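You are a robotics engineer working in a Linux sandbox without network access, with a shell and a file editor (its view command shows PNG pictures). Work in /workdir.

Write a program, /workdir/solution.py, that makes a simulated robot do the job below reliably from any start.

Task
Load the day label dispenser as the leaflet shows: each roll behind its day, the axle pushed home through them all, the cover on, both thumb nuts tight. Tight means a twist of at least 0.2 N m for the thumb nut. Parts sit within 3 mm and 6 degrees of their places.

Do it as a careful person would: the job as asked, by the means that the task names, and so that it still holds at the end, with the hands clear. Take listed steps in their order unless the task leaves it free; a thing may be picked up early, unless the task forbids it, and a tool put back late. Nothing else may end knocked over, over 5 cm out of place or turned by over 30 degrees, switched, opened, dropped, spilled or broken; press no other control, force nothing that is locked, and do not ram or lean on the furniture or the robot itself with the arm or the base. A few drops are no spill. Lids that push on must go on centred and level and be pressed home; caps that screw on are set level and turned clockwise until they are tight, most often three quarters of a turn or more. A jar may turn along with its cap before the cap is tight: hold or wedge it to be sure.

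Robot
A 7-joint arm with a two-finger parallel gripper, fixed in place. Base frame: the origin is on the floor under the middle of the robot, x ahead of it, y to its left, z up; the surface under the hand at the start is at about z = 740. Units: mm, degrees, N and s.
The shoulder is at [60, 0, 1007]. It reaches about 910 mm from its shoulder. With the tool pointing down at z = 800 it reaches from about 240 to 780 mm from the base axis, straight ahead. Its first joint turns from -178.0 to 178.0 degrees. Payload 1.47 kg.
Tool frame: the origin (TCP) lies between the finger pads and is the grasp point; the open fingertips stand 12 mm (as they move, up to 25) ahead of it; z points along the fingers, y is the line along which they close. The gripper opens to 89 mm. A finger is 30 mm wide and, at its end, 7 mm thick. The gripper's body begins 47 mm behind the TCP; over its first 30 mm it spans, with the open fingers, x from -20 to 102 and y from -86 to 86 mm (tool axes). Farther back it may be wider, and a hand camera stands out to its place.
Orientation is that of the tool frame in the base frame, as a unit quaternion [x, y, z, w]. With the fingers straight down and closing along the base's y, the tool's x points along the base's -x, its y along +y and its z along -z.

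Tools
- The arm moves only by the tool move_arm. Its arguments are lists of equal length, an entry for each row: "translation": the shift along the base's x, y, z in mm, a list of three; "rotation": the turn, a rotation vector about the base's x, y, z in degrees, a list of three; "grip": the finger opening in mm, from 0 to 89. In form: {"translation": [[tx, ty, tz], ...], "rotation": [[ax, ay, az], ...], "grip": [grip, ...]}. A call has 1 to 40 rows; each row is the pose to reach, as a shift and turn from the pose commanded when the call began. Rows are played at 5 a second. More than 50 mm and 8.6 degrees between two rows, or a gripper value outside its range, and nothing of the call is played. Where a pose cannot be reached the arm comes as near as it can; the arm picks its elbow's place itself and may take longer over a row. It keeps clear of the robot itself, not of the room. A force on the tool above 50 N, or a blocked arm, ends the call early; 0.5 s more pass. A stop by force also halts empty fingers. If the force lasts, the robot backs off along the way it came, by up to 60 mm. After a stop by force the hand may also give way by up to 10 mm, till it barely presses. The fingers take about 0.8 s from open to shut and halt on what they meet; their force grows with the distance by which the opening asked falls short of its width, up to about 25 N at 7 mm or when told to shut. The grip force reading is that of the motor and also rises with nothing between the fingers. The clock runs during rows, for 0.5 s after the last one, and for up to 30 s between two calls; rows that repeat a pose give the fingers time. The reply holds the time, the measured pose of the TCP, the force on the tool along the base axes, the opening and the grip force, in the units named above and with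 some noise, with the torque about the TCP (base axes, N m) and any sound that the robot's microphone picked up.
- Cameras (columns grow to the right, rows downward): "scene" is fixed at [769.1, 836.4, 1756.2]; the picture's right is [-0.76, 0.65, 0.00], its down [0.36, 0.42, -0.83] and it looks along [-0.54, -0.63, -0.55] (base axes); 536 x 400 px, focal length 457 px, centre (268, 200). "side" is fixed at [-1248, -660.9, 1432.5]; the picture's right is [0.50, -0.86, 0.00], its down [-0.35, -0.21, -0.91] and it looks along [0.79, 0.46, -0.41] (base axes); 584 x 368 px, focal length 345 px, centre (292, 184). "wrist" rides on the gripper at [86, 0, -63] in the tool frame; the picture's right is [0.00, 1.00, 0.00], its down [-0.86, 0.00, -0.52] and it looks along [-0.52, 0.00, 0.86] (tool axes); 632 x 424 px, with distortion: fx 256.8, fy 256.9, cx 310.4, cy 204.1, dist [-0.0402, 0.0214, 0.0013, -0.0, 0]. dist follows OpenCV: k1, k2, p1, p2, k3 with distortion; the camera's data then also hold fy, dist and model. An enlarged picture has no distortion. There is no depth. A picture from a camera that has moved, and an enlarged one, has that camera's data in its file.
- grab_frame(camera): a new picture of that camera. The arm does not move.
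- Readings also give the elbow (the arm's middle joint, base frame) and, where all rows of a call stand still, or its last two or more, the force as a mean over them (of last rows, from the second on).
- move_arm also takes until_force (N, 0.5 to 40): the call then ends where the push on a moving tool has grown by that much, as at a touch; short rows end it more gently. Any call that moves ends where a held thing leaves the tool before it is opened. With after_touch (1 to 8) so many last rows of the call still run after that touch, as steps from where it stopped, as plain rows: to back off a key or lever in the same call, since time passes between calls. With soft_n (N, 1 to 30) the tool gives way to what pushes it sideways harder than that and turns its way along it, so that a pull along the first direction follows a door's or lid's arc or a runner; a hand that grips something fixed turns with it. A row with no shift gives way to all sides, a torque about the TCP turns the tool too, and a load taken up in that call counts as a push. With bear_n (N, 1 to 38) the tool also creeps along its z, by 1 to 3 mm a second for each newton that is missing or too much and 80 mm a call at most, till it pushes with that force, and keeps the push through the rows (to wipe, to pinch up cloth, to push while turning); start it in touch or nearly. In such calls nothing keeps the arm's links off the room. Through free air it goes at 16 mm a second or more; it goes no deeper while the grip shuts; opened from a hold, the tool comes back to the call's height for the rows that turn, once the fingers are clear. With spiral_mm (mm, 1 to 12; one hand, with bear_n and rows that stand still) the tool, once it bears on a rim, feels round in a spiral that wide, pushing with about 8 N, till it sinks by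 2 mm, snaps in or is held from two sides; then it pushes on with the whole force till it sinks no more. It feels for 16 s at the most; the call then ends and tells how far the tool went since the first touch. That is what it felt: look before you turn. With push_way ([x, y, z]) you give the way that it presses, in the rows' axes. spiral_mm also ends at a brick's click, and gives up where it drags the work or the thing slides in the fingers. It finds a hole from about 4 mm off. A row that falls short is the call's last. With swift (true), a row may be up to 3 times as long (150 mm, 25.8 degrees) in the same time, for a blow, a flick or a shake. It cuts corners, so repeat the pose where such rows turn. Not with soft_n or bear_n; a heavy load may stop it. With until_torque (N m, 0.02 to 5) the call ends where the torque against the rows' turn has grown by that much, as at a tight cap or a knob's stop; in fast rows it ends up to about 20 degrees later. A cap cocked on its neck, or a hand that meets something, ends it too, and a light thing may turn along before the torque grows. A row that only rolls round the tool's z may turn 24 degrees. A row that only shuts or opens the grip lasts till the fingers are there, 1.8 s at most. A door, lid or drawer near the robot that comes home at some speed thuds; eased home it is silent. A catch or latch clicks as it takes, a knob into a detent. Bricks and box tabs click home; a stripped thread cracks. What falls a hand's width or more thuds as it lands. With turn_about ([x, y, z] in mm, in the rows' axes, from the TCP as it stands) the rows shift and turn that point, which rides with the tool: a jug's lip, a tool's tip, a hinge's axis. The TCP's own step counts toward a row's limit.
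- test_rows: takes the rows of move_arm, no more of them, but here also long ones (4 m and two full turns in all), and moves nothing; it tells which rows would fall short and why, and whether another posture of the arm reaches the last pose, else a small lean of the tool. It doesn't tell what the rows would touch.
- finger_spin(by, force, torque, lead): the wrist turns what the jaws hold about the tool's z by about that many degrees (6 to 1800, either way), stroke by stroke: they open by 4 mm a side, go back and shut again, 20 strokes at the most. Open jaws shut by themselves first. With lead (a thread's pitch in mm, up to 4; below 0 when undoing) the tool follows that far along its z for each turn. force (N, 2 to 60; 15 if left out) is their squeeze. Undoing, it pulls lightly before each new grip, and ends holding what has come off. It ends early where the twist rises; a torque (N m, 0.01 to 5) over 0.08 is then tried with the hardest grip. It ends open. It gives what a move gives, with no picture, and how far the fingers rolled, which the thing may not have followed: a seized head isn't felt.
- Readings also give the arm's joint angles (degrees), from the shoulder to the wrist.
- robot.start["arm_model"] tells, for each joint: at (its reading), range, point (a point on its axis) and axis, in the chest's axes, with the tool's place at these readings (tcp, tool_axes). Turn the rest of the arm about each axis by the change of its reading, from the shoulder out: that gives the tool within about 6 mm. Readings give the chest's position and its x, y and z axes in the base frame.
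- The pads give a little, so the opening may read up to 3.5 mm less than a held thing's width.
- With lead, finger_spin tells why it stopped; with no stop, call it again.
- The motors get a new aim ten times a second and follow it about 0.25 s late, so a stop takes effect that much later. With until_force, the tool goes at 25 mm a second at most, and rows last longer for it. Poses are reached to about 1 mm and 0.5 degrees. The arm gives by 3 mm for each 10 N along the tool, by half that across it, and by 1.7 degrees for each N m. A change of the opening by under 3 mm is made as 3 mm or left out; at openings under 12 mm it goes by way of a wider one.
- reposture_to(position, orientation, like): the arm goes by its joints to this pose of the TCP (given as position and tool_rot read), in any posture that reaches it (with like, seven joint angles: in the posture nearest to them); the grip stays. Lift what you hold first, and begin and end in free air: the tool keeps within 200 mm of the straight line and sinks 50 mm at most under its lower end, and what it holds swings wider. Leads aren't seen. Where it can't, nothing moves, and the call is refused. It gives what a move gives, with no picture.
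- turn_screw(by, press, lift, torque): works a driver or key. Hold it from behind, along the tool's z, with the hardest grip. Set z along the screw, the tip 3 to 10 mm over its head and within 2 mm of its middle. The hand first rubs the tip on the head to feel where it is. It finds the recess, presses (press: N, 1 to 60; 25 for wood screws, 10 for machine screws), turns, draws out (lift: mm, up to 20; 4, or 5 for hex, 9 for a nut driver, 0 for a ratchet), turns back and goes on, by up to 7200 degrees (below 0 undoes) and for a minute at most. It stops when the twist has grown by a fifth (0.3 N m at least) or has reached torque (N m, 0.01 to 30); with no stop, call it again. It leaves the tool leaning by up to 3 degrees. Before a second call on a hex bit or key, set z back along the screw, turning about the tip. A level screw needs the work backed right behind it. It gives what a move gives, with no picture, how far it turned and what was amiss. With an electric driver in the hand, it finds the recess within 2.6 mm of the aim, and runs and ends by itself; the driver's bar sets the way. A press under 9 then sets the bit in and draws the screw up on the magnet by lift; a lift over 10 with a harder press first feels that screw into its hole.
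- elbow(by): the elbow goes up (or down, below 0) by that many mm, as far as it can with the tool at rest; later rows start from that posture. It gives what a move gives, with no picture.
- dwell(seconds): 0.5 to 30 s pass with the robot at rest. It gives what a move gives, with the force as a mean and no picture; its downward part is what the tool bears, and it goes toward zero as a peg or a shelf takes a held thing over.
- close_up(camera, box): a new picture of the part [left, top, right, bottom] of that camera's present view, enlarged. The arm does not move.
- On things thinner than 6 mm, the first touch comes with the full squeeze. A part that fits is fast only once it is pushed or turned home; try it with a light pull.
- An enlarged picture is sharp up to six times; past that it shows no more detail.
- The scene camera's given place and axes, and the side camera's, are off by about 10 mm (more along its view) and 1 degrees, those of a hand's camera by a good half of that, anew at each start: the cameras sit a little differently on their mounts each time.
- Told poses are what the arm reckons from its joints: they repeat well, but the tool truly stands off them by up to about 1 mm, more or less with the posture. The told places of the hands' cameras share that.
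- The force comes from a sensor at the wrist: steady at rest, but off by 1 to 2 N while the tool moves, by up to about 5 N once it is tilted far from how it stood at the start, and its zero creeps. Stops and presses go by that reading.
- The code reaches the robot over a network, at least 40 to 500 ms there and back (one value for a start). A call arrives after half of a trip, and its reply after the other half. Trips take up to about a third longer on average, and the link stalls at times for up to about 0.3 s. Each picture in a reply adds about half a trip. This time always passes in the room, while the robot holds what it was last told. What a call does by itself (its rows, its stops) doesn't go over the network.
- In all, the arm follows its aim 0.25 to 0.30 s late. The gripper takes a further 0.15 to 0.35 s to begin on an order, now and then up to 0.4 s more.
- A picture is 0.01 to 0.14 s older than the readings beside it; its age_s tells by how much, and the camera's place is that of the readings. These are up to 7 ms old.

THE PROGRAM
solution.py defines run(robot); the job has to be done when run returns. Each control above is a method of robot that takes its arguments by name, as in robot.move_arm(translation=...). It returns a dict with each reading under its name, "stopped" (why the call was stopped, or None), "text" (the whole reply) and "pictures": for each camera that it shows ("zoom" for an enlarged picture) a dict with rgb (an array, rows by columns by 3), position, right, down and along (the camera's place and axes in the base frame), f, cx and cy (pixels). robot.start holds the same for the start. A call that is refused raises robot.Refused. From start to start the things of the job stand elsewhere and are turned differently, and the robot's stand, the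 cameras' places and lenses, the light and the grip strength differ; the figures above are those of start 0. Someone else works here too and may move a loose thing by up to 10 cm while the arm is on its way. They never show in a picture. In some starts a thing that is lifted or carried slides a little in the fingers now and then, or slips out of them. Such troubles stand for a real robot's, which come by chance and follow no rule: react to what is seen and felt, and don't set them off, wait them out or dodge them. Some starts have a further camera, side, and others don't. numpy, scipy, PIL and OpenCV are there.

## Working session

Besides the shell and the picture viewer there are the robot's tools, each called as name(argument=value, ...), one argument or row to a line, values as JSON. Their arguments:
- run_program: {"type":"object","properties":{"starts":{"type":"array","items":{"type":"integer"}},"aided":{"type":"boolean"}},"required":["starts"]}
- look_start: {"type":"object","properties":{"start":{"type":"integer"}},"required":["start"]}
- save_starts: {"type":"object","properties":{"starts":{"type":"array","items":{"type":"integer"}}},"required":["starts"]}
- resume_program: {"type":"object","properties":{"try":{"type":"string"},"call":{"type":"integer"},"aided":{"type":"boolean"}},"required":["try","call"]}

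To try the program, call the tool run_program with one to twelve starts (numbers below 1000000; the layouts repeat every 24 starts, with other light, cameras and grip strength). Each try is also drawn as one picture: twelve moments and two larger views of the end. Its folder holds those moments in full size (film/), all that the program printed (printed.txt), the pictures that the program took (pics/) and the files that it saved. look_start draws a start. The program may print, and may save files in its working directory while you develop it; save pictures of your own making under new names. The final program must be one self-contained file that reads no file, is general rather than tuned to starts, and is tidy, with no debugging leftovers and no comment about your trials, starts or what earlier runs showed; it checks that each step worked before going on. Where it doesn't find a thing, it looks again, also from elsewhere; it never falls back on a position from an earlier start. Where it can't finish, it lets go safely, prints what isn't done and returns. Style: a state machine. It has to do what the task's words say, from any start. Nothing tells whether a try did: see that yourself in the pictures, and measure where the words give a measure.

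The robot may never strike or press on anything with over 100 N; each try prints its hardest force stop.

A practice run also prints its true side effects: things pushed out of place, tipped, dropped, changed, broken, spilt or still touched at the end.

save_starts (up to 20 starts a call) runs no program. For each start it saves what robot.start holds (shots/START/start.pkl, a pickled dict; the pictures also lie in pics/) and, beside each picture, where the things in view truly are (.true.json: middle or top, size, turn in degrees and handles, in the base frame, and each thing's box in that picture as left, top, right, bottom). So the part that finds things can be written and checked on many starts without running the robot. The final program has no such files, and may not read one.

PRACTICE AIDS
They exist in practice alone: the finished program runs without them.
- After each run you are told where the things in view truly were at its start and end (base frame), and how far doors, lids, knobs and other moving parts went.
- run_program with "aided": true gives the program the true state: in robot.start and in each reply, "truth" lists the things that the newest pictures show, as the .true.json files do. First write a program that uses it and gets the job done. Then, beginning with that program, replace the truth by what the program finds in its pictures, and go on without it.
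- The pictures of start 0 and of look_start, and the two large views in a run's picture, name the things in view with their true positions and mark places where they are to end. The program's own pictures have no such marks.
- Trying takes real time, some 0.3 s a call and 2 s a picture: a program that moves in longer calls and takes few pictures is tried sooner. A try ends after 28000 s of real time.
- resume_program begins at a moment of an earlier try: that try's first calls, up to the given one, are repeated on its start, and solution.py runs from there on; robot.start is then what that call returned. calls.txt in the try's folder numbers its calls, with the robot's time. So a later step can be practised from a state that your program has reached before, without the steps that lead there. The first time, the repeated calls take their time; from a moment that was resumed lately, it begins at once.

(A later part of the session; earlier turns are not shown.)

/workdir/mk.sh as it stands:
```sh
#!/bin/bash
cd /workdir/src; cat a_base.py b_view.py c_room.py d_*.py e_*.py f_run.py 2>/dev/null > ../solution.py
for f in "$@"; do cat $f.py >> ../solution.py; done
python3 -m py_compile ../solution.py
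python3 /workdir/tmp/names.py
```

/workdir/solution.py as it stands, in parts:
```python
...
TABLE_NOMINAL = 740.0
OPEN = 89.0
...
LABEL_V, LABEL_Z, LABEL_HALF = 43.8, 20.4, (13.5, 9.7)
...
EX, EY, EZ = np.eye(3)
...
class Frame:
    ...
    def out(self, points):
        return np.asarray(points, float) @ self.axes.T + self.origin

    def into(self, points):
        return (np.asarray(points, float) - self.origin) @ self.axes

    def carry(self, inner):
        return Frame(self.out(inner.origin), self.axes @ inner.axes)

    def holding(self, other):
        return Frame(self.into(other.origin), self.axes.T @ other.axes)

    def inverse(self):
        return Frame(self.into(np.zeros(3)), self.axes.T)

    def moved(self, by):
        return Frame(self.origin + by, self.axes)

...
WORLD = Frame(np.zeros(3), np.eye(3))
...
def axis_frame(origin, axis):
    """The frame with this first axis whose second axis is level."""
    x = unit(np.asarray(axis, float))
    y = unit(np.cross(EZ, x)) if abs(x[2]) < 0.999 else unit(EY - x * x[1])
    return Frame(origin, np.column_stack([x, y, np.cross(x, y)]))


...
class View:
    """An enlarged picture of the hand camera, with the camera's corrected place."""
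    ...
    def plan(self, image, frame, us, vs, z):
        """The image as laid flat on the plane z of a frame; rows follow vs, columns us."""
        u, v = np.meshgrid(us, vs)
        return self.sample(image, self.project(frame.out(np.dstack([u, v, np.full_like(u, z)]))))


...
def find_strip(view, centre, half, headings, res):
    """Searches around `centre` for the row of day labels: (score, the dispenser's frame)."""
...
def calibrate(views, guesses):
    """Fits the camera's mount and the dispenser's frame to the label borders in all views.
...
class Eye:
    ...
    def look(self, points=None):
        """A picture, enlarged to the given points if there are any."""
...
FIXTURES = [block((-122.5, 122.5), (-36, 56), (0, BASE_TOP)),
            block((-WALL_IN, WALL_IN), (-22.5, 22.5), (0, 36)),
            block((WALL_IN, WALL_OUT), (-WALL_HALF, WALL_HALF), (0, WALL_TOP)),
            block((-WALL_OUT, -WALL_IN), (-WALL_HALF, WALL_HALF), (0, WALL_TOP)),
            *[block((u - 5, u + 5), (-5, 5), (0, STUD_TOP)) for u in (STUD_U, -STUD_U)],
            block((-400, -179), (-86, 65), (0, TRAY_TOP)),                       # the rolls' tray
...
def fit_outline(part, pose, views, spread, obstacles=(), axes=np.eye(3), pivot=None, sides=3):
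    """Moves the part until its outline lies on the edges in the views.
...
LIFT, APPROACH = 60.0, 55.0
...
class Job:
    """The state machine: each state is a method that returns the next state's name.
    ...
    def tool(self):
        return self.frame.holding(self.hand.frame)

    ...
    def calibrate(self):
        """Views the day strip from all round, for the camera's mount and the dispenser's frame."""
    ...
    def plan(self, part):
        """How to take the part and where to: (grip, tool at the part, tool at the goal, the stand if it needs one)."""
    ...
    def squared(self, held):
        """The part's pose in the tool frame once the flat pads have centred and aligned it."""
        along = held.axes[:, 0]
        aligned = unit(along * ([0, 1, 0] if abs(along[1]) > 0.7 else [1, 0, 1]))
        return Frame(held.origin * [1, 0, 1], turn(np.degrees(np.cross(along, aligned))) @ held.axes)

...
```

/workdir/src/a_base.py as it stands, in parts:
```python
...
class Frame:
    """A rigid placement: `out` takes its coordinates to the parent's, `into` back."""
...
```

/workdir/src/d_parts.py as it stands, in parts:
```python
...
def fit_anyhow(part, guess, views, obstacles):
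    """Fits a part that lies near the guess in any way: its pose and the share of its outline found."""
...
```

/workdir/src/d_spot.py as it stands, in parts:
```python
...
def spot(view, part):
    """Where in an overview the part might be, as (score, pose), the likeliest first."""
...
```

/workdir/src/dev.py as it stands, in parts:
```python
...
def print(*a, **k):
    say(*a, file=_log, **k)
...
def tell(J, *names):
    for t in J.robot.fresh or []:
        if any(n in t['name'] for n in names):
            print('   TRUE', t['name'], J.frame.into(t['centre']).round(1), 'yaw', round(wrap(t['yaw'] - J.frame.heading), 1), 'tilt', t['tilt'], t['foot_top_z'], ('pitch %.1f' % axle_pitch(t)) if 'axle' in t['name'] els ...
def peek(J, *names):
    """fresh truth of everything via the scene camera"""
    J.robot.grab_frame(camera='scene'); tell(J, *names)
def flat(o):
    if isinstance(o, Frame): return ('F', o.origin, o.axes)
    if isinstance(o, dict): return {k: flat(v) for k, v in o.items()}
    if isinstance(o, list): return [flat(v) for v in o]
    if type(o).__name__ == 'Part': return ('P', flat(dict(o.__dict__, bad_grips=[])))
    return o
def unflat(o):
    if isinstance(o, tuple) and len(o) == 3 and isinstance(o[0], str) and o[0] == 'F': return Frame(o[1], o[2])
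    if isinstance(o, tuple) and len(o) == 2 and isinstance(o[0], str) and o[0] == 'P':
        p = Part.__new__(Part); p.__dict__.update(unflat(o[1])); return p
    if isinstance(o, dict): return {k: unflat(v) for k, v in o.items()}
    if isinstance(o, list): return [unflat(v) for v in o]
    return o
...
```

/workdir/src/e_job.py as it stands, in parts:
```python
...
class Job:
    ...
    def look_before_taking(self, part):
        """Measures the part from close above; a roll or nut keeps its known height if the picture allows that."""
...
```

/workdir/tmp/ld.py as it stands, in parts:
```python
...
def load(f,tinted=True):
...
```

View /workdir/tmp/a.png

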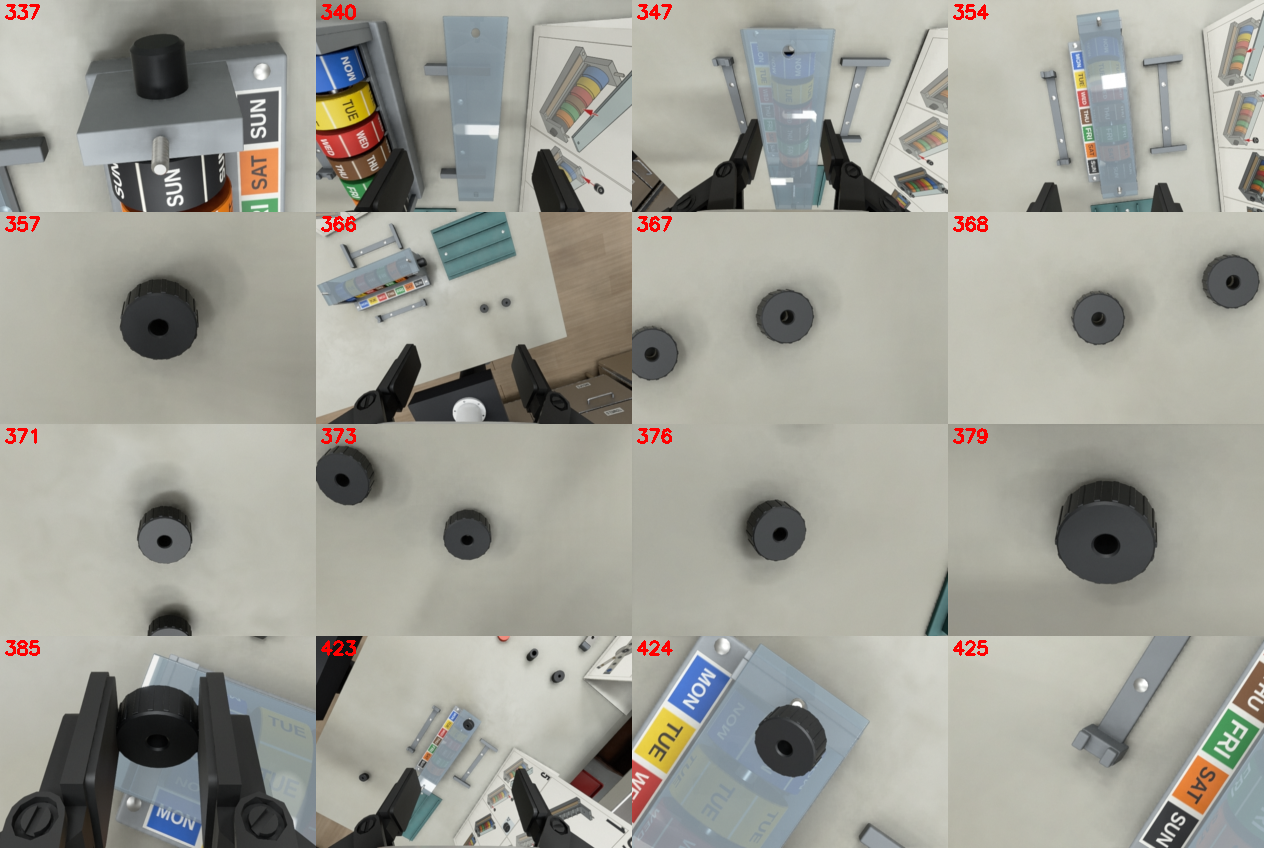

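```bash
cd /workdir && cat > tmp/sheet2.py <<'E'
import sys,glob,cv2,numpy as np,os
d=sys.argv[1]; ims=[]
for n in sys.argv[2:]:
    f='/workdir/runs/%s/pics/%03d_zoom.png'%(d,int(n))
    im=cv2.resize(cv2.imread(f),(316,212),interpolation=cv2.INTER_AREA); cv2.putText(im,n,(4,18),0,0.6,(0,0,255),2); ims.append(im)
while len(ims)%4: ims.append(0*ims[0])
cv2.imwrite('/workdir/tmp/a.png',np.vstack([np.hstack(ims[i:i+4]) for i in range(0,len(ims),4)]))
E
python3 tmp/sheet2.py 062_start128 428 430 432 435 442 448 454 459 464 470 476 501 537 553 555 559 560 563 566 573 579 584 588 673 690 696 701 718 724 740 746 767
```

```text
(no output)
```

View /workdir/tmp/a.png

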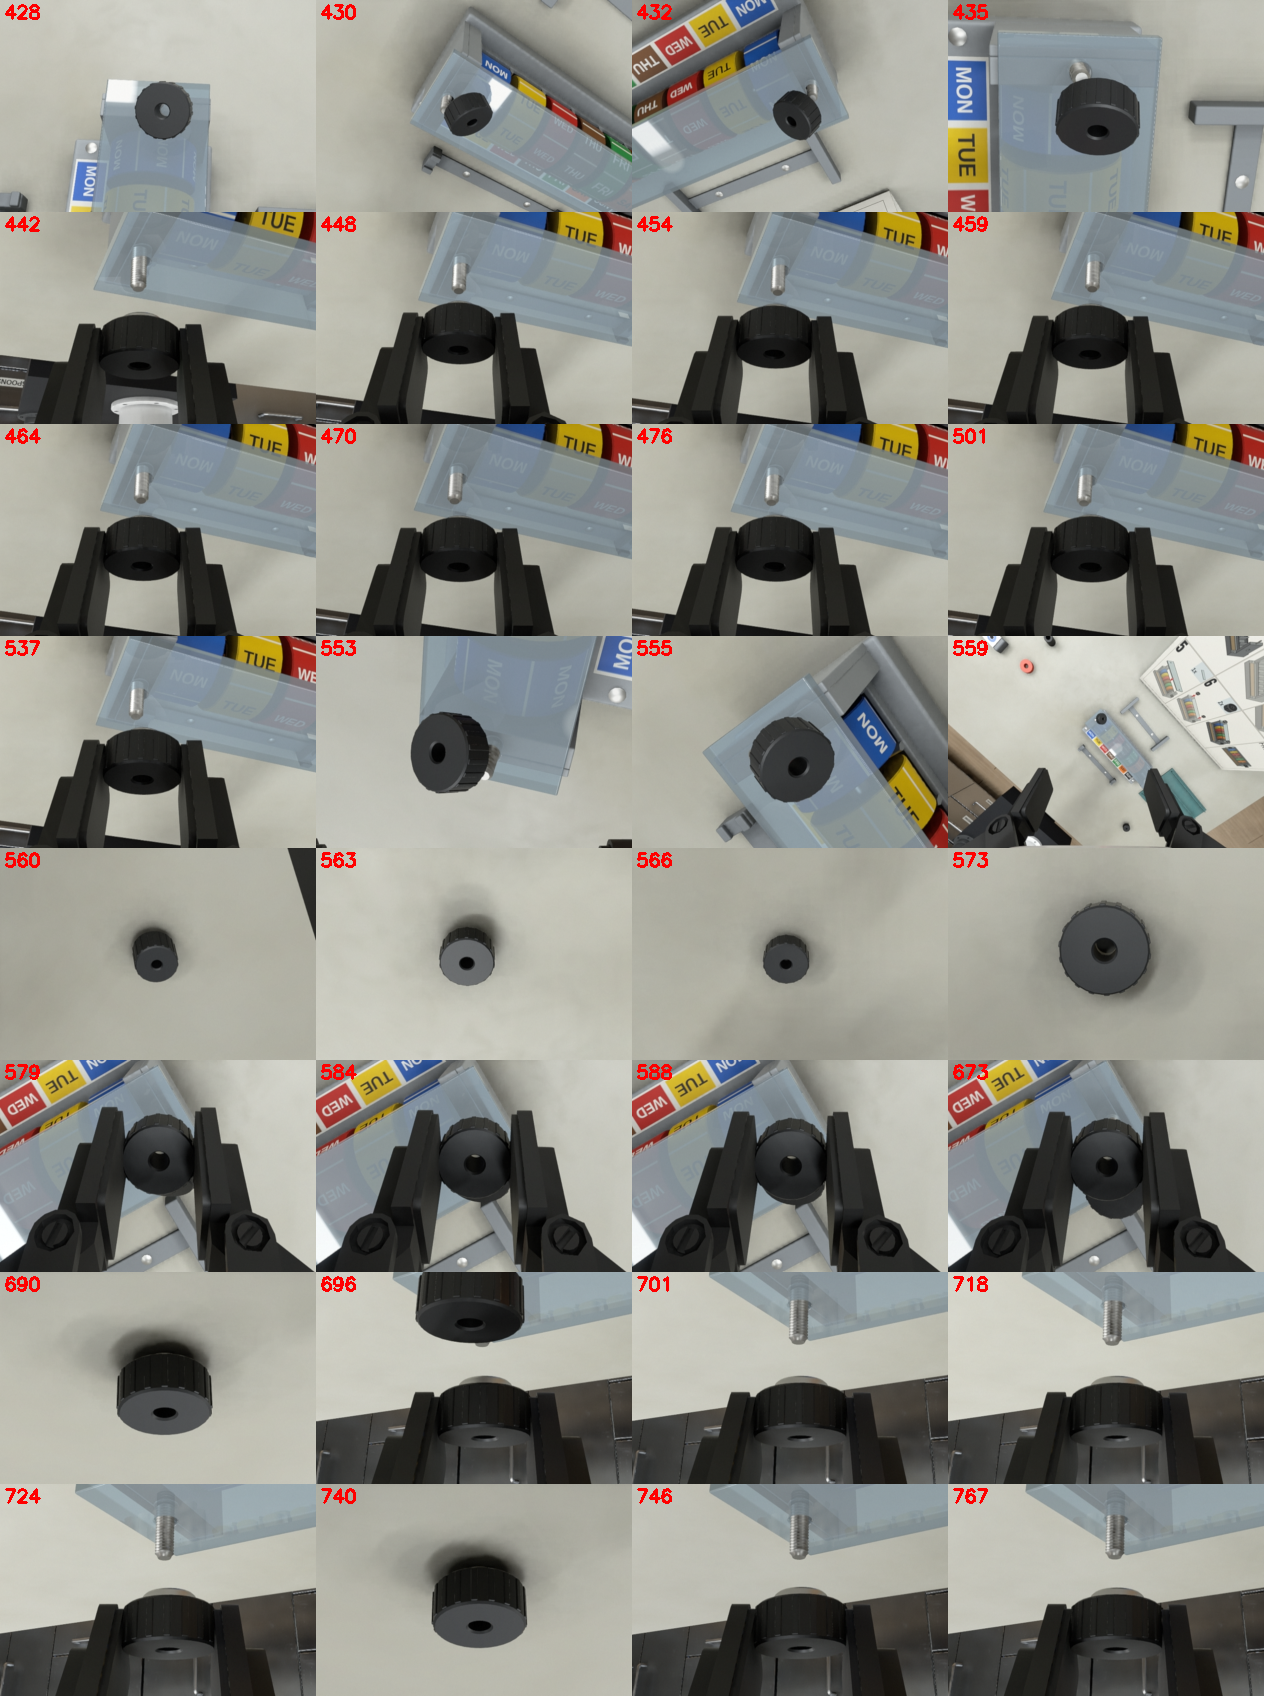

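```bash
cd /workdir && cp solution.py solution_v061.py && cp -r src src_bak10 && cat > src/re.py <<'E'

import json
def saved(run, f):
    from PIL import Image
    d = json.load(open(f[:-4] + '.json')); d['rgb'] = np.array(Image.open(f).convert('RGB')); return d
def saved_view(J, run, n, opening=OPEN, within=WORLD):
    f = n if isinstance(n, str) else '/workdir/runs/%s/pics/%03d_zoom.png' % (run, n)
    pic = saved(run, f); told = View(pic, WORLD, OPEN, WORLD).told
    v = View(pic, told.carry(J.eye.in_tool.inverse()), opening, J.eye.mount, within, J.eye.tint)
    return v
def rebuild(robot, run, done):
    """a Job for a moment of an unaided try, calibrated from that try's pictures"""
    robot.start.setdefault('arm_model', pickle.load(open('/workdir/tmp/model0.pk', 'rb')))
    robot = Spy(robot)
    r = robot.grab_frame(camera='wrist'); robot.start['pictures'] = r['pictures']
    J = Job(robot); JOB[0] = J
    fs = sorted(glob.glob('/workdir/runs/%s/pics/*_zoom.png' % run))
    cache = '/workdir/tmp/cal_%s.pk' % run
    try:
        mount, frame = unflat(pickle.load(open(cache, 'rb')))
    except Exception:
        for i, f in enumerate(fs[1:8]):
            v = saved_view(J, run, f)
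            score, guess = find_strip(v, np.append(v.camera.origin[:2], TABLE_NOMINAL), 600.0, np.arange(0.0, 360.0, 5.0), 4.0)
            if score > 0.45: break
        score, fr = find_strip(saved_view(J, run, fs[i + 2]), guess.origin, 170.0, guess.heading + np.arange(-6, 7), 1.5)
        views, guesses = [], []
        for f in fs[i + 3:i + 11]:
            v = saved_view(J, run, f)
            score, guess = find_strip(v, fr.out([0, LABEL_V, 0]), 125.0, fr.heading + np.arange(-3, 3.1, 0.5), 1.0)
            if score > 0.2 and np.linalg.norm(guess.origin - fr.origin) < 60.0: views.append(v); guesses.append(guess)
        mount, frame, share, shift = calibrate(views, guesses); say('calibrated', len(views), share, shift, frame.origin, frame.heading)
        try: pickle.dump(flat([mount, frame]), open(cache, 'wb'))
        except Exception: pass
    J.eye.mount, J.eye.within, J.frame = mount, frame, frame
    for p in J.parts[:done]: p.done, p.pose = True, p.seat
    J.part = J.parts[done]; J.inspected = True
    return J
E
cat > src/x12.py <<'E'
def make(robot):
    run = '062_start128'
    J = rebuild(robot, run, 9); h = J.hand; h.grip = 0.0
    peek(J, 'thumb'); print('tool', J.tool.origin, J.tool.axes, h.joints)
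    nut = J.part; J.eye.tint = saved_view(J, run, 366).white
    v = saved_view(J, run, 379, 57.0, J.frame)
    lifted = min((J.frame.into(t['centre']) for t in J.robot.fresh if 'thumb' in t['name']), key=lambda p: np.linalg.norm(p - J.tool.origin))
    nut.pose, share = fit_outline(nut, axis_frame([*lifted[:2], 8.0], EZ), [v], (8, 8, 1, .5, .5, 8), FIXTURES)
    print('nut at take', nut.pose.origin, share)
    J.grip, tool, J.target, J.stand = J.plan(nut); print('plan', tool.origin, tool.axes, J.target.axes)
    J.source = tool; J.held = J.squared(J.tool.moved(-LIFT * EZ).holding(nut.pose))
    return J, 'fit_nut'
_lih = Job.look_in_hand
def lih(self):
    before = self.held; _lih(self)
    print('  HELD', before.origin, before.axes[:, 0], '->', self.held.origin, self.held.axes[:, 0])
Job.look_in_hand = lih
_lg = Job.let_go
def lg(self, *a):
    self.eye.look(); tell(self, 'thumb'); _lg(self, *a); self.eye.look(); tell(self, 'thumb')
Job.let_go = lg
MAXT = 1
E
./mk.sh dev re m x12
```

```text
Traceback (most recent call last):
  File "/workdir/src/re.py", line 2, in <module>
    import json
AttributeError: module 're' has no attribute 'compile' (consider renaming '/workdir/src/re.py' since it has the same name as the standard library module named 're' and prevents importing that standard library module)
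```

resume_program(
  try="062_start128",
  call=338,
  aided=true,
)

```text
start 128: the program ran to its end; ended at 1254 s after 211 calls; force stops 0; side effects: none; picture: runs/063_start128/film.png
truly, at the start (base frame, mm): blue label roll middle [570.0, -243.0, 770.0], turned 0.0 degrees; yellow label roll middle [656.0, -159.0, 770.0], turned 0.0 degrees; red label roll middle [570.0, -299.0, 770.0], turned 0.0 degrees; brown label roll middle [570.0, -131.0, 770.0], turned 0.0 degrees; green label roll middle [656.0, -271.0, 770.0], turned 0.0 degrees; orange label roll middle [570.0, -187.0, 770.0], turned 0.0 degrees; black label roll middle [656.0, -215.0, 770.0], turned 0.0 degrees; axle rod middle [478.0, 30.0, 749.0], turned -117.0 degrees; clear cover middle [727.0, 74.0, 755.0], turned -91.0 degrees; thumb nut middle [477.0, -153.0, 748.0], turned -107.0 degrees; thumb nut middle [415.0, -253.0, 748.0], turned -109.0 degrees
truly, at the end (base frame, mm): blue label roll middle [603.0, 169.0, 786.0], turned 0.0 degrees; yellow label roll middle [603.0, 137.0, 786.0], turned 0.0 degrees; red label roll middle [603.0, 106.0, 786.0], turned 0.0 degrees; brown label roll middle [603.0, 76.0, 786.0], turned 0.0 degrees; green label roll middle [603.0, 44.0, 786.0], turned 0.0 degrees; orange label roll middle [604.0, 13.0, 786.0], turned 0.0 degrees; black label roll middle [606.0, -18.0, 786.0], turned 180.0 degrees; axle rod middle [604.0, 62.0, 785.0], turned -90.0 degrees; clear cover middle [605.0, 75.0, 821.0], turned -90.0 degrees; thumb nut middle [605.0, -42.0, 832.0], turned -116.0 degrees; thumb nut middle [605.0, 192.0, 832.0], turned 158.0 degrees; day label leaflet middle [893.0, -4.0, 873.0], turned -85.0 degrees
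calibrated 8 0.9892857142857143 0.22687725012750581 [604.41  74.23 740.19] 89.9445418020948
end done calls 208 t 1251.1 []
```

```bash
cd /workdir && mv src/re.py src/rb.py && rm -rf src/__pycache__ && head -48 runs/063_start128/log.txt | cut -c1-230
```

```text
   TRUE thumb nut [-255.4  184.2    7.8] yaw 164.1 tilt 0 [740.0, 756.0]  
   TRUE thumb nut [-327.4  190.1   67.8] yaw 161.1 tilt 1 [799.0, 816.0]  
tool [-319.31  187.8    91.61] [[ 0.99 -0.13 -0.04]
 [-0.13 -0.99  0.03]
 [-0.05 -0.03 -1.  ]] [ -14.6    5.7  -18.9  135.1   -1.8   39.7 -114.6]
nut at take [-327.75  189.09    8.05] 0.9875
plan [-327.75  189.09   27.96] [[-0.57 -0.82 -0.  ]
 [-0.82  0.57  0.  ]
 [-0.    0.   -1.  ]] [[ 0.34 -0.94  0.  ]
 [-0.94 -0.34  0.  ]
 [ 0.    0.   -1.  ]]
STATE fit_nut MON nut t=706
   [3 t=714.0] 20  p=[119.9  -7.6 139.7] F=[-0.3 -0.3 -0.7] M=[ 0.02 -0.05  0.  ] w=26.4 gf=21.6 j=[22, 28, -4, 92, 2, 61, -2]   
   [4 t=715.1] 2  p=[120.   -8.9 139.8] F=[-0.3 -0.1 -0.3] M=[ 0.   -0.03  0.  ] w=26.4 gf=21.5 j=[22, 29, -4, 91, 2, 62, -1]   
  MEASURE w0005 MON nut q 0.97 [116.7  -1.1 115.7] moved [-0.4 -0.2 -0.5] [-0.  0.  0.] h 37.0 z 89.9 err [-0.1  0.4 -0.1] true yaw 98.1 tilt 1
  HELD [-7.45  0.   23.93] [-0.05 -0.   -1.  ] -> [-7.35  0.   24.43] [-0.05 -0.   -1.  ]
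   [6 t=716.4] 2  p=[120.1  -8.8 139.8] F=[-0.4 -0.1 -0.3] M=[ 0.01 -0.05  0.  ] w=26.4 gf=21.7 j=[22, 29, -4, 91, 2, 62, -1]   
   [7 t=718.4] 6 {'until_force': 3.0} p=[120.4  -8.3 126.2] F=[ 0.1  0.1 -0.3] M=[ 0.   -0.04  0.  ] w=26.4 gf=21.9 j=[22, 29, -4, 92, 2, 60, -1]   
   [8 t=720.3] 8 {'until_force': 3.0} p=[120.8  -7.9 122.1] F=[0.8 0.4 0.2] M=[ 0.01 -0.04 -0.01] w=26.4 gf=22.0 j=[22, 30, -4, 93, 2, 59, -1] stopped in row 6: TOUCH  
   [9 t=721.2] 1  p=[120.7  -7.9 122.1] F=[0.9 1.7 0.5] M=[ 0.04 -0.13 -0.02] w=26.4 gf=22.1 j=[22, 30, -4, 93, 2, 59, -2]   
CHECKPOINT tighten 9 721.2
STATE tighten MON nut t=721
   TRUE thumb nut [-255.4  184.2    7.8] yaw 164.1 tilt 0 [740.0, 756.0]  
   TRUE thumb nut [117.8  -0.5  97.8] yaw 98.1 tilt 0 [830.0, 846.0]  
   [11 t=723.3] 4  p=[119.6  -9.  122.1] F=[0.1 0.5 0.1] M=[-0.04 -0.03  0.  ] w=38.4 gf=0.1 j=[22, 30, -4, 92, 2, 59, -2]   
   [12 t=724.8] 2 {'until_force': 10.0} p=[119.8  -8.8 142.5] F=[-0.2  0.1  0.3] M=[-0.02 -0.02  0.  ] w=38.4 gf=0.0 j=[22, 28, -4, 91, 2, 62, -2]   
   TRUE thumb nut [-255.4  184.2    7.8] yaw 164.1 tilt 0 [740.0, 756.0]  
   TRUE thumb nut [117.8  -0.5  97.8] yaw 98.1 tilt 0 [830.0, 846.0]  
   [14 t=730.9] 25  p=[116.7  -0.8 138.4] F=[-0.1 -0.2 -0. ] M=[ 0.05 -0.01  0.  ] w=38.4 gf=0.1 j=[38, 27, -23, 97, 12, 57, 112]   
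   [15 t=733.0] 7 {'until_force': 5.0} p=[117.1  -0.5 118.1] F=[-0.4 -0.2  0.1] M=[ 0.02 -0.04  0.  ] w=38.4 gf=0.0 j=[38, 28, -22, 99, 13, 54, 111]   
   [16 t=734.3] 3  p=[116.8  -0.5 118. ] F=[-0.4  0.1  0.1] M=[-0.01 -0.06  0.  ] w=38.4 gf=0.0 j=[35, 28, -19, 99, 10, 54, 93]   
   [17 t=735.5] 3  p=[117.1  -0.8 118. ] F=[-0.1 -0.   0.1] M=[-0.01 -0.    0.  ] w=38.4 gf=0.2 j=[32, 27, -15, 99, 8, 54, 74]   
   [18 t=736.8] 3  p=[116.7  -0.8 117.9] F=[-0.4 -0.2 -0.2] M=[ 0.02 -0.05  0.  ] w=38.4 gf=0.0 j=[29, 27, -11, 99, 6, 53, 55]   
   [19 t=738.1] 3  p=[116.3  -0.5 117.9] F=[-0.2 -0.   0. ] M=[ 0.   -0.02  0.01] w=38.4 gf=0.1 j=[26, 27, -8, 99, 4, 53, 37]   
   [20 t=739.3] 3  p=[116.8  -0.7 117.9] F=[-0.3  0.3  0.2] M=[-0.06 -0.04  0.  ] w=38.4 gf=0.0 j=[23, 26, -5, 99, 2, 53, 18]   
   [21 t=740.6] 3  p=[116.9  -0.8 118. ] F=[-0.4  0.2 -0.2] M=[-0.03 -0.05  0.  ] w=38.4 gf=0.0 j=[20, 26, -1, 99, 0, 53, 0]   
   [22 t=742.0] 3  p=[116.5  -0.8 118. ] F=[-0.4  0.1  0.2] M=[-0.01 -0.05  0.  ] w=38.4 gf=0.0 j=[17, 26, 2, 99, -1, 53, -19]   
   [23 t=743.4] 3  p=[117.1  -0.3 118. ] F=[-0.2  0.1 -0.4] M=[-0.01 -0.01  0.  ] w=38.4 gf=0.0 j=[16, 26, 3, 99, -2, 53, -38]   
   [24 t=744.7] 3  p=[117.4  -0.5 118.3] F=[-0.3  0.1  0.1] M=[-0.01 -0.04  0.  ] w=38.4 gf=0.1 j=[13, 27, 7, 99, -4, 53, -57]   
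   [25 t=745.9] 3  p=[116.8  -0.6 118.2] F=[-0.2 -0.2 -0.1] M=[ 0.02  0.   -0.01] w=38.4 gf=0.0 j=[10, 27, 10, 99, -5, 54, -76]   
   [26 t=747.2] 3  p=[117.3  -0.5 117.7] F=[-0.2 -0.2 -0.1] M=[ 0.03 -0.02  0.  ] w=38.4 gf=0.1 j=[7, 27, 14, 99, -8, 54, -94]   
   [27 t=748.5] 3  p=[117.3  -0.6 117.5] F=[-0.2 -0.3  0.2] M=[ 0.04 -0.02  0.  ] w=38.4 gf=0.0 j=[4, 28, 17, 99, -10, 54, -113]   
  IDLE [-0.   -0.   -0.   -0.    0.01 -0.   -0.   -0.   -0.   -0.   -0.01 -0.   -0.  ] res 0.007 range 240
   [28 t=750.3] 4  p=[117.5  -1.1 118.3] F=[ 0.8 -1.6  0.4] M=[ 0.01 -0.06  0.02] w=26.4 gf=22.2 j=[4, 28, 17, 98, -10, 54, -113]   
   [29 t=757.0] 30 {'until_torque': 0.1538279397653962} p=[118.5  -0.6 117.6] F=[ 3.6 -0.7 -0.4] M=[ 0.11 -0.19  0.02] w=26.4 gf=21.8 j=[39, 29, -23, 98, 13, 54, 111]   
   [30 t=758.9] 4  p=[116.5  -0.4 118. ] F=[ 0.9 -0.1 -0.5] M=[-0.04 -0.02  0.  ] w=38.4 gf=0.1 j=[38, 28, -23, 99, 13, 54, 111]   
   [31 t=766.0] 32  p=[117.1  -0.6 117.1] F=[-0.3  0.  -0.2] M=[ 0.03 -0.05  0.  ] w=38.4 gf=0.0 j=[4, 28, 17, 98, -9, 54, -113]   
   [32 t=768.0] 4  p=[117.5  -1.2 117.3] F=[ 0.6 -1.6 -0.3] M=[-0.06 -0.09  0.01] w=26.4 gf=21.7 j=[4, 28, 17, 98, -9, 54, -113]   
```

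```bash
cd /workdir && sed -n '/^def sharp_steps/,$p' src/d_parts.py; sed -n 1,46p src/d_parts.py | tail -12
```

```text
def sharp_steps(profiles):
    """Profiles that fall at each sharp step of the given ones, up or down, and ignore soft shading."""
    slope = np.nan_to_num(np.diff(profiles, prepend=profiles[:, :1]))
    slope = gaussian_filter1d(slope, 1.5) - gaussian_filter1d(slope, 6.0)
    return 0.0 * profiles - 2.0 * np.cumsum(np.abs(slope), axis=1)


def visible_outline(view, image, part, pose, obstacles):
    """The points of a part's outline that a view shows, their pixels and their outward normals in pixels to the mm."""
    eye = pose.into(view.camera.origin)
    points, along = [], []
    for solid in part.solids:
        p, t = solid.outline(eye, max(1.5, solid.half.max() / 50.0))
        alone = ~hidden(p, eye, [other.distance for other in part.solids if other is not solid])
        points.append(p[alone])
        along.append(t[alone])
    points, along = np.vstack(points), np.vstack(along)
    places = pose.out(points)
    pixels, depth = view.project(places), view.camera.into(places)[:, 2:]
    keep = np.isfinite(view.sample(image, pixels[None])[0]) & (depth[:, 0] > 20.0)
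    keep[keep] = ~hidden(places[keep], view.camera.origin, obstacles, 3.0)
    normals = unit(view.project(pose.out(points + 0.2 * along))[keep] - pixels[keep])[:, ::-1] * [1, -1]
    return points[keep], pixels[keep], normals * view.f / depth[keep]


class Outline:
    """The visible outline of a part at a pose in some views, and how their images fall across it within `reach` mm."""

    def __init__(self, views, images, part, pose, reach, obstacles):
        seen = [(view, image, *visible_outline(view, image, part, pose, obstacles)) for view, image in zip(views, images)]
        seen = [entry for entry in seen if len(entry[2]) >= 12]
        if not seen:
            raise Trouble('too little of the %s is in view' % part)
        self.views, images, self.points, pixels, normals = zip(*seen)
        self.pixels, scale = np.vstack(pixels), np.linalg.norm(np.vstack(normals), axis=1, keepdims=True)
        self.across = np.vstack(normals) / scale ** 2
        span = max(min(0.15 * reach, 0.8), 1.5 / np.median(scale))
        self.offsets = np.arange(-reach - span, reach + 1.1 * span, span / 4.0)
        profiles, sides = [], []
        for number, (view, image, points, pixels, normals) in enumerate(seen):
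            profiles.append(view.sample(image, pixels[:, None] + self.offsets[:, None] * normals[:, None]))
            lengthwise = np.diff(view.project(pose.out(points.mean(0) + [0 * EX, EX])), axis=0)[0]
            angle = np.arctan2(*normals.T) - np.arctan2(*lengthwise)
            sides.append(4 * number + np.round(angle / (np.pi / 2)).astype(int) % 4)
        self.profiles, self.side = np.vstack(profiles), np.concatenate(sides)
        self.shiny = (part.kind == 'axle') & (np.vstack(self.points)[:, 0] > KNOB_LENGTH - AXLE_HALF + 0.01)
        self.profiles[self.shiny] = sharp_steps(self.profiles[self.shiny])
        self.edge, self.fall = steps_along(-self.profiles, self.offsets, 4)
        self.weight = 1.0 / np.sqrt(np.bincount(self.side)[self.side])

    def shifts(self, pose):
        """How far each point moves outward, in mm, if the part takes another pose."""
        pixels = np.vstack([view.project(pose.out(points)) for view, points in zip(self.views, self.points)])
        return ((pixels - self.pixels) * self.across).sum(1)

    def votes(self, shifts, blur):
        """For each row of shifts, how much of the shifted outline lies on edges, give or take `blur` mm."""
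        gap = self.offsets[1] - self.offsets[0]
        edges = np.tanh(np.maximum(np.nan_to_num(self.profiles[:, :-8] - self.profiles[:, 8:]), 0.0) / 0.25)
        near = np.arange(-int(blur / gap), int(blur / gap) + 1) * gap / blur
        edges = grey_dilation(edges, structure=-0.8 * np.abs(near)[None], mode='constant')
        places = np.round((shifts - self.offsets[4]) / gap).astype(int)
        inside = (places >= 0) & (places < edges.shape[1])
        values = edges[np.arange(len(edges)), np.clip(places, 0, edges.shape[1] - 1)] * inside
        return values @ self.weight / self.weight.sum()


SCATTER = np.random.default_rng(0).uniform(-1.0, 1.0, (4000, 6))


def fit_outline(part, pose, views, spread, obstacles=(), axes=np.eye(3), pivot=None, sides=3):
    """Moves the part until its outline lies on the edges in the views.

    `spread` tells how far it may be off: mm along and degrees about the `axes`.
    Gives the pose and the share of the outline found there, as a mean over its
    four sides in each view, of which so many must show.  The axle's shiny rod only adds to its knob's share.
    """
    images = [part.likeness(view) for view in views]
    pivot = part.focus(pose) if pivot is None else pivot
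    pixel = 1.0 / views[0].scale_at(pivot)
    spread = np.append(spread, 0.1 + 0.6 * pixel)       # the last unknown is how much blur swells the outline

    def placed(x):
        spin = turn(axes @ (x * spread)[3:6])
        return Frame(pivot + axes @ (x * spread)[:3] + spin @ (pose.origin - pivot), spin @ pose.axes)

    def gaps(x):
        return outline.shifts(placed(x)) + x[6] * spread[6] - outline.edge

    try:
        outline = Outline(views, images, part, pose, 1.3 * spread[:3].max() + 2.0, obstacles)
        slopes = np.array([outline.shifts(placed(step)) for step in np.eye(7)[:6]])
        best = np.zeros((1, 6))
        for scale in (1.0, 0.4, 0.15):
            tries = np.vstack([best, best[np.arange(len(SCATTER)) % len(best)] + scale * SCATTER])
            votes = outline.votes(tries @ slopes, 0.3 + 0.3 * scale * spread[:3].max()) - 0.02 * (tries ** 2).sum(1)
            best = tries[np.argsort(-votes)[:10]]
        x = np.append(best[0], 0.0)
        for reach in (2.0, 1.2, 1.0):
            reach = max(reach, 2.0 * pixel)
            outline = Outline(views, images, part, placed(x), reach, obstacles)
            weight = ramp(outline.fall, 0.03, 0.3) * outline.weight
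            for _ in range(3):
                root = np.sqrt(weight / (1.0 + (gaps(x) / (0.1 + 0.2 * reach)) ** 2)) / 0.5
                x = least_squares(lambda x: np.append(root * gaps(x), 2.0 * x), x, max_nfev=3).x
    except Trouble:
        return pose, 0.0
    found = (outline.fall > 0.08) & (np.abs(gaps(x)) < max(0.8, 1.2 * pixel))
    dull = [~outline.shiny & (outline.side == k) for k in range(4 * len(views))]
    shares = [found[side].mean() for side in dull if side.sum() >= 4]
    rod_share = found[outline.shiny].sum() / max(outline.shiny.sum(), 30)
    return placed(x), float(np.sum(shares) / max(len(shares), sides) + 0.7 * rod_share)


def spread_axes(count):
    """So many directions, spread evenly over the upper half of a sphere."""
    z = (np.arange(count) + 0.5) / count
    return [np.sqrt(1.0 - h * h) * level(137.508 * k) + h * EZ for k, h in enumerate(z)]


def match_silhouettes(part, place, views):
    """Tries all axes and all places nearby: a few unlike poses in which a round part stands out best in all views."""
    images = [part.likeness(view) for view in views]
    images = [np.nan_to_num(np.where(view.free, image, np.nan), nan=np.nanmedian(image))
              for view, image in zip(views, images)]
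    for reach, gap, count in ((51.0, 3.0, 50), (12.0, 1.0, 200)):
        steps = np.arange(-reach, reach + 0.1, gap)
        places = place + np.stack(np.meshgrid(steps, steps, steps), -1).reshape(-1, 3)
        shrunk = [(view, 1.0 / view.scale_at(place)) for view in views]
        smalls = [cv2.resize(image.astype(np.float32), None, fx=k, fy=k, interpolation=cv2.INTER_AREA)
                  for image, (_, k) in zip(images, shrunk)]
        cells = [np.clip((view.project(places) + 0.5) * k, 0, np.array(small.shape[::-1]) - 1).astype(int).T
                 for small, (view, k) in zip(smalls, shrunk)]
        matches, band = [], disc(5.0 + 2.0 * gap)
        for axis in spread_axes(count):
            total = 0.0
            for small, (view, k), (cols, rows) in zip(smalls, shrunk, cells):
                points = (view.project(axis_frame(place, axis).out(part.points)) - view.project(place)) * k + 40.0
                shape = np.zeros((81, 81), np.float32)
                cv2.fillConvexPoly(shape, cv2.convexHull(np.round(points * 4).astype(np.int32)), 1, shift=2)
                inner, outer = shape - cv2.erode(shape, band), cv2.dilate(shape, band) - shape
                kernel = inner / inner.sum() - outer / outer.sum()
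                total = total + cv2.filter2D(small, -1, kernel, borderType=cv2.BORDER_REPLICATE)[rows, cols]
            matches.append((total.max(), axis_frame(places[total.argmax()], axis)))
        poses = [pose for _, pose in sorted(matches, key=lambda match: -match[0])]
        place = poses[0].origin
    unlike = []
    for pose in poses:
        if all(abs(pose.axes[:, 0] @ other.axes[:, 0]) < 0.94 for other in unlike):
            unlike.append(pose)
    return unlike[:6]


def collar_evidence(pose, views):
    """Above zero if the views show a nut's bright collar where this pose has it, below if they show none there."""
    evidence = 0.0
    for view in views:
        facing = -unit(pose.into(view.camera.origin))[0]
        collar, shoulder = (np.nan_to_num(view.sample(view.val, view.project(pose.out(lathe(circle)))[None])) + 0.03
                            for circle in ((-NUT_HALF, 5.0), (-2.5, 11.0)))
        evidence += max(facing - 0.2, 0.0) * np.log(np.percentile(collar, 40) / np.percentile(shoulder, 40) / 1.6)
    return evidence


def fit_anyhow(part, guess, views, obstacles):
    """Fits a part that lies near the guess in any way: its pose and the share of its outline found."""
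    def fit(pose, spread):
        return fit_outline(part, pose, views, spread, obstacles, pose.axes, sides=2 * len(views) + 1)

    if part.kind == 'axle':
        best, knob = (guess, 0.0), part.focus(guess)
        ways_to_lie = ((0, 0), (8, 0), (16, 0), (4, 9), (4, 17), (30, -9), (55, -15))
        for swing, (height, pitch) in product((0, 9, -9, 18, -18), ways_to_lie):
            axes = guess.spun(swing * EZ).spun(-pitch * EY).axes
            pose = Frame(knob + height * EZ - axes @ part.solids[0].middle, axes)
            best = max(best, fit(pose, (12, 12, 8, 0.01, 6, 6)), key=lambda fit: fit[1])
            if best[1] > 1.2:
                break
        return fit(best[0], (3, 3, 3, 0.01, 2, 2))
    if part.kind == 'cover':
        fits = [fit(guess.moved(0.25 * abs(tilt) * EZ).spun(tilt * EX), (10, 12, 12, 12, 8, 3))
                for tilt in (0, 20, -20, 40, -40)]
        return fit(max(fits, key=lambda fit: fit[1])[0], (3, 3, 3, 5, 2, 1))
    poses = match_silhouettes(part, guess.origin + 10.0 * EZ, views)
    if part.kind == 'roll':
        return max((fit(pose, (4, 3, 3, 0.01, 12, 12)) for pose in poses), key=lambda fit: fit[1])
    poses = [poses[0], poses[0].moved(5.5 * poses[0].axes[:, 0]).spun(180.0 * EZ)]
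    fits = [fit(pose, (4, 3, 3, 0.01, 12, 12)) for pose in poses]
    return max(fits, key=lambda fit: fit[1] + 0.3 * collar_evidence(fit[0], views))
        return loop[piece] + along * (places - run[piece])[:, None], along


SHAPES = {
    'roll': [Solid(lathe(*[(s * (ROLL_HALF - k), ROLL_R - 0.7 + k) for s in (-1, 1) for k in (0.0, 0.7)]))],
    'axle': [Solid(lathe((-AXLE_HALF, KNOB_R - 2.2), (2.2 - AXLE_HALF, KNOB_R), (KNOB_LENGTH - AXLE_HALF, KNOB_R))),
             Solid(lathe((KNOB_LENGTH - AXLE_HALF, ROD_R), (AXLE_HALF - 5.0, ROD_R), (AXLE_HALF, 3.0)))],
    'cover': [Solid(corners((-1, 1), (-1, 1), (-1, 0.5)) * COVER_HALF)],
    'nut': [Solid(lathe((-NUT_HALF, 7.0), (-2.5, NUT_R), (NUT_HALF, NUT_R)))],
}
```

```bash
cd /workdir && cat > tmp/off.py <<'E'
"""offline: a Job for the pictures of an unaided try"""
import os, sys, glob, pickle
os.chdir('/workdir/tmp')
src = ''.join(open('/workdir/src/' + f).read() for f in ('a_base.py','b_view.py','c_room.py','d_parts.py','d_spot.py','e_grips.py','e_job.py'))
exec(src)
import json
from PIL import Image
np.set_printoptions(precision=2, suppress=True, linewidth=160)
START = pickle.load(open(glob.glob('/workdir/shots/*/start.pkl')[0], 'rb'))
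class R0: start = START; Refused = RuntimeError
def pic(run, n):
    f = n if isinstance(n, str) else '/workdir/runs/%s/pics/%03d_zoom.png' % (run, n)
    d = json.load(open(f[:-4] + '.json')); d['rgb'] = np.array(Image.open(f).convert('RGB')); return d
def sv(J, run, n, opening=OPEN):
    p = pic(run, n); told = View(p, WORLD, OPEN, WORLD).told
    return View(p, told.carry(J.eye.in_tool.inverse()), opening, J.eye.mount, J.eye.within, J.eye.tint)
def job(run, done=0):
    J = Job(R0); cache = '/workdir/tmp/cal_%s.pk' % run
    if os.path.exists(cache):
        mount, frame = [Frame(*f[1:]) for f in pickle.load(open(cache, 'rb'))]
    else:
        fs = sorted(glob.glob('/workdir/runs/%s/pics/*_zoom.png' % run))
        for i, f in enumerate(fs[1:8]):
            v = sv(J, run, f)
            score, guess = find_strip(v, np.append(v.camera.origin[:2], TABLE_NOMINAL), 600.0, np.arange(0.0, 360.0, 5.0), 4.0)
            if score > 0.45: break
        score, fr = find_strip(sv(J, run, fs[i + 2]), guess.origin, 170.0, guess.heading + np.arange(-6, 7), 1.5)
        views, guesses = [], []
        for f in fs[i + 3:i + 11]:
            v = sv(J, run, f)
            score, guess = find_strip(v, fr.out([0, LABEL_V, 0]), 125.0, fr.heading + np.arange(-3, 3.1, 0.5), 1.0)
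            if score > 0.2 and np.linalg.norm(guess.origin - fr.origin) < 60.0: views.append(v); guesses.append(guess)
        mount, frame, share, shift = calibrate(views, guesses)
        pickle.dump([('F', f.origin, f.axes) for f in (mount, frame)], open(cache, 'wb'))
    J.eye.mount, J.eye.within, J.frame = mount, frame, frame
    for p in J.parts[:done]: p.done, p.pose = True, p.seat
    J.part = J.parts[min(done, 10)]
    return J
def tilt(pose): return np.degrees(np.arccos(np.clip(pose.axes[2, 0], -1, 1)))
E
cat > tmp/u1.py <<'E'
exec(open('/workdir/tmp/off.py').read())
run='062_start128'; J=job(run,9); nut=J.part
v=sv(J,run,366); J.eye.tint=v.white
print([ (round(s,2),p.origin) for s,p in spot(v,nut)][:4])
for n in (357,367,368,371,373,376,379,385):
    v=sv(J,run,n); print(n,'tool',v.tool.origin,'z',v.tool.axes[:,2], 'y', v.tool.axes[:,1])
g=axis_frame([-327.75,189.1,8],EZ)
views=[sv(J,run,n) for n in (371,373,376)]
pose,share=fit_anyhow(nut,g,views,FIXTURES); print(pose.origin,pose.axes[:,0],tilt(pose),share)
nut.pose=pose; J.view_of=lambda *a: sv(J,run,379,57.); J.look_before_taking(nut); print(nut.pose.origin,tilt(nut.pose))
grip,tool,tg,st=J.plan(nut); print(tool.origin,tool.axes,st, J.frame.out(tool.origin))
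print(START['arm_model']['range'])
E
python3 tmp/u1.py
```

```text
[(0.95, array([-327.14,  189.57,    8.  ])), (0.89, array([-256.73,  184.25,    8.  ])), (0.69, array([-326.7 ,  187.74,   13.5 ])), (0.67, array([-256.52,  182.7 ,   13.5 ]))]
357 tool [-229.56  128.28  103.84] z [-0. -0. -1.] y [-0.94  0.35  0.  ]
367 tool [-211.17  175.03  312.34] z [-0.11 -0.32 -0.94] y [-0.94  0.34 -0.  ]
368 tool [-211.17  175.03  312.34] z [-0.11 -0.32 -0.94] y [-0.94  0.34 -0.  ]
371 tool [-333.83  190.19  141.85] z [ 0.18 -0.02 -0.98] y [ 0.1   0.99 -0.  ]
373 tool [-325.95  185.72  141.74] z [-0.07  0.17 -0.98] y [-0.91 -0.41 -0.01]
376 tool [-353.34  232.03  132.07] z [ 0.05 -0.33 -0.94] y [ 0.15 -0.93  0.34]
379 tool [-316.78  186.53  106.2 ] z [-0.04  0.03 -1.  ] y [-0.14 -0.99 -0.03]
385 tool [113.57   8.38 141.09] z [ 0.24 -0.66 -0.71] y [-0.94 -0.35 -0.  ]
[-327.82  189.04    7.76] [-0.02  0.06  1.  ] 3.465098408478124 0.9874999999999999
[-327.93  188.98    7.76] 3.45080423556097
[-328.3   189.72   28.88] [[ 0.16 -0.99  0.01]
 [-0.99 -0.16  0.03]
 [-0.03 -0.01 -1.  ]] None [ 414.38 -253.88  769.07]
[[-175.0, 175.0], [-116.0, 118.0], [-175.0, 175.0], [-3.0, 181.0], [-175.0, 175.0], [-95.0, 178.0], [-175.0, 175.0]]
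```

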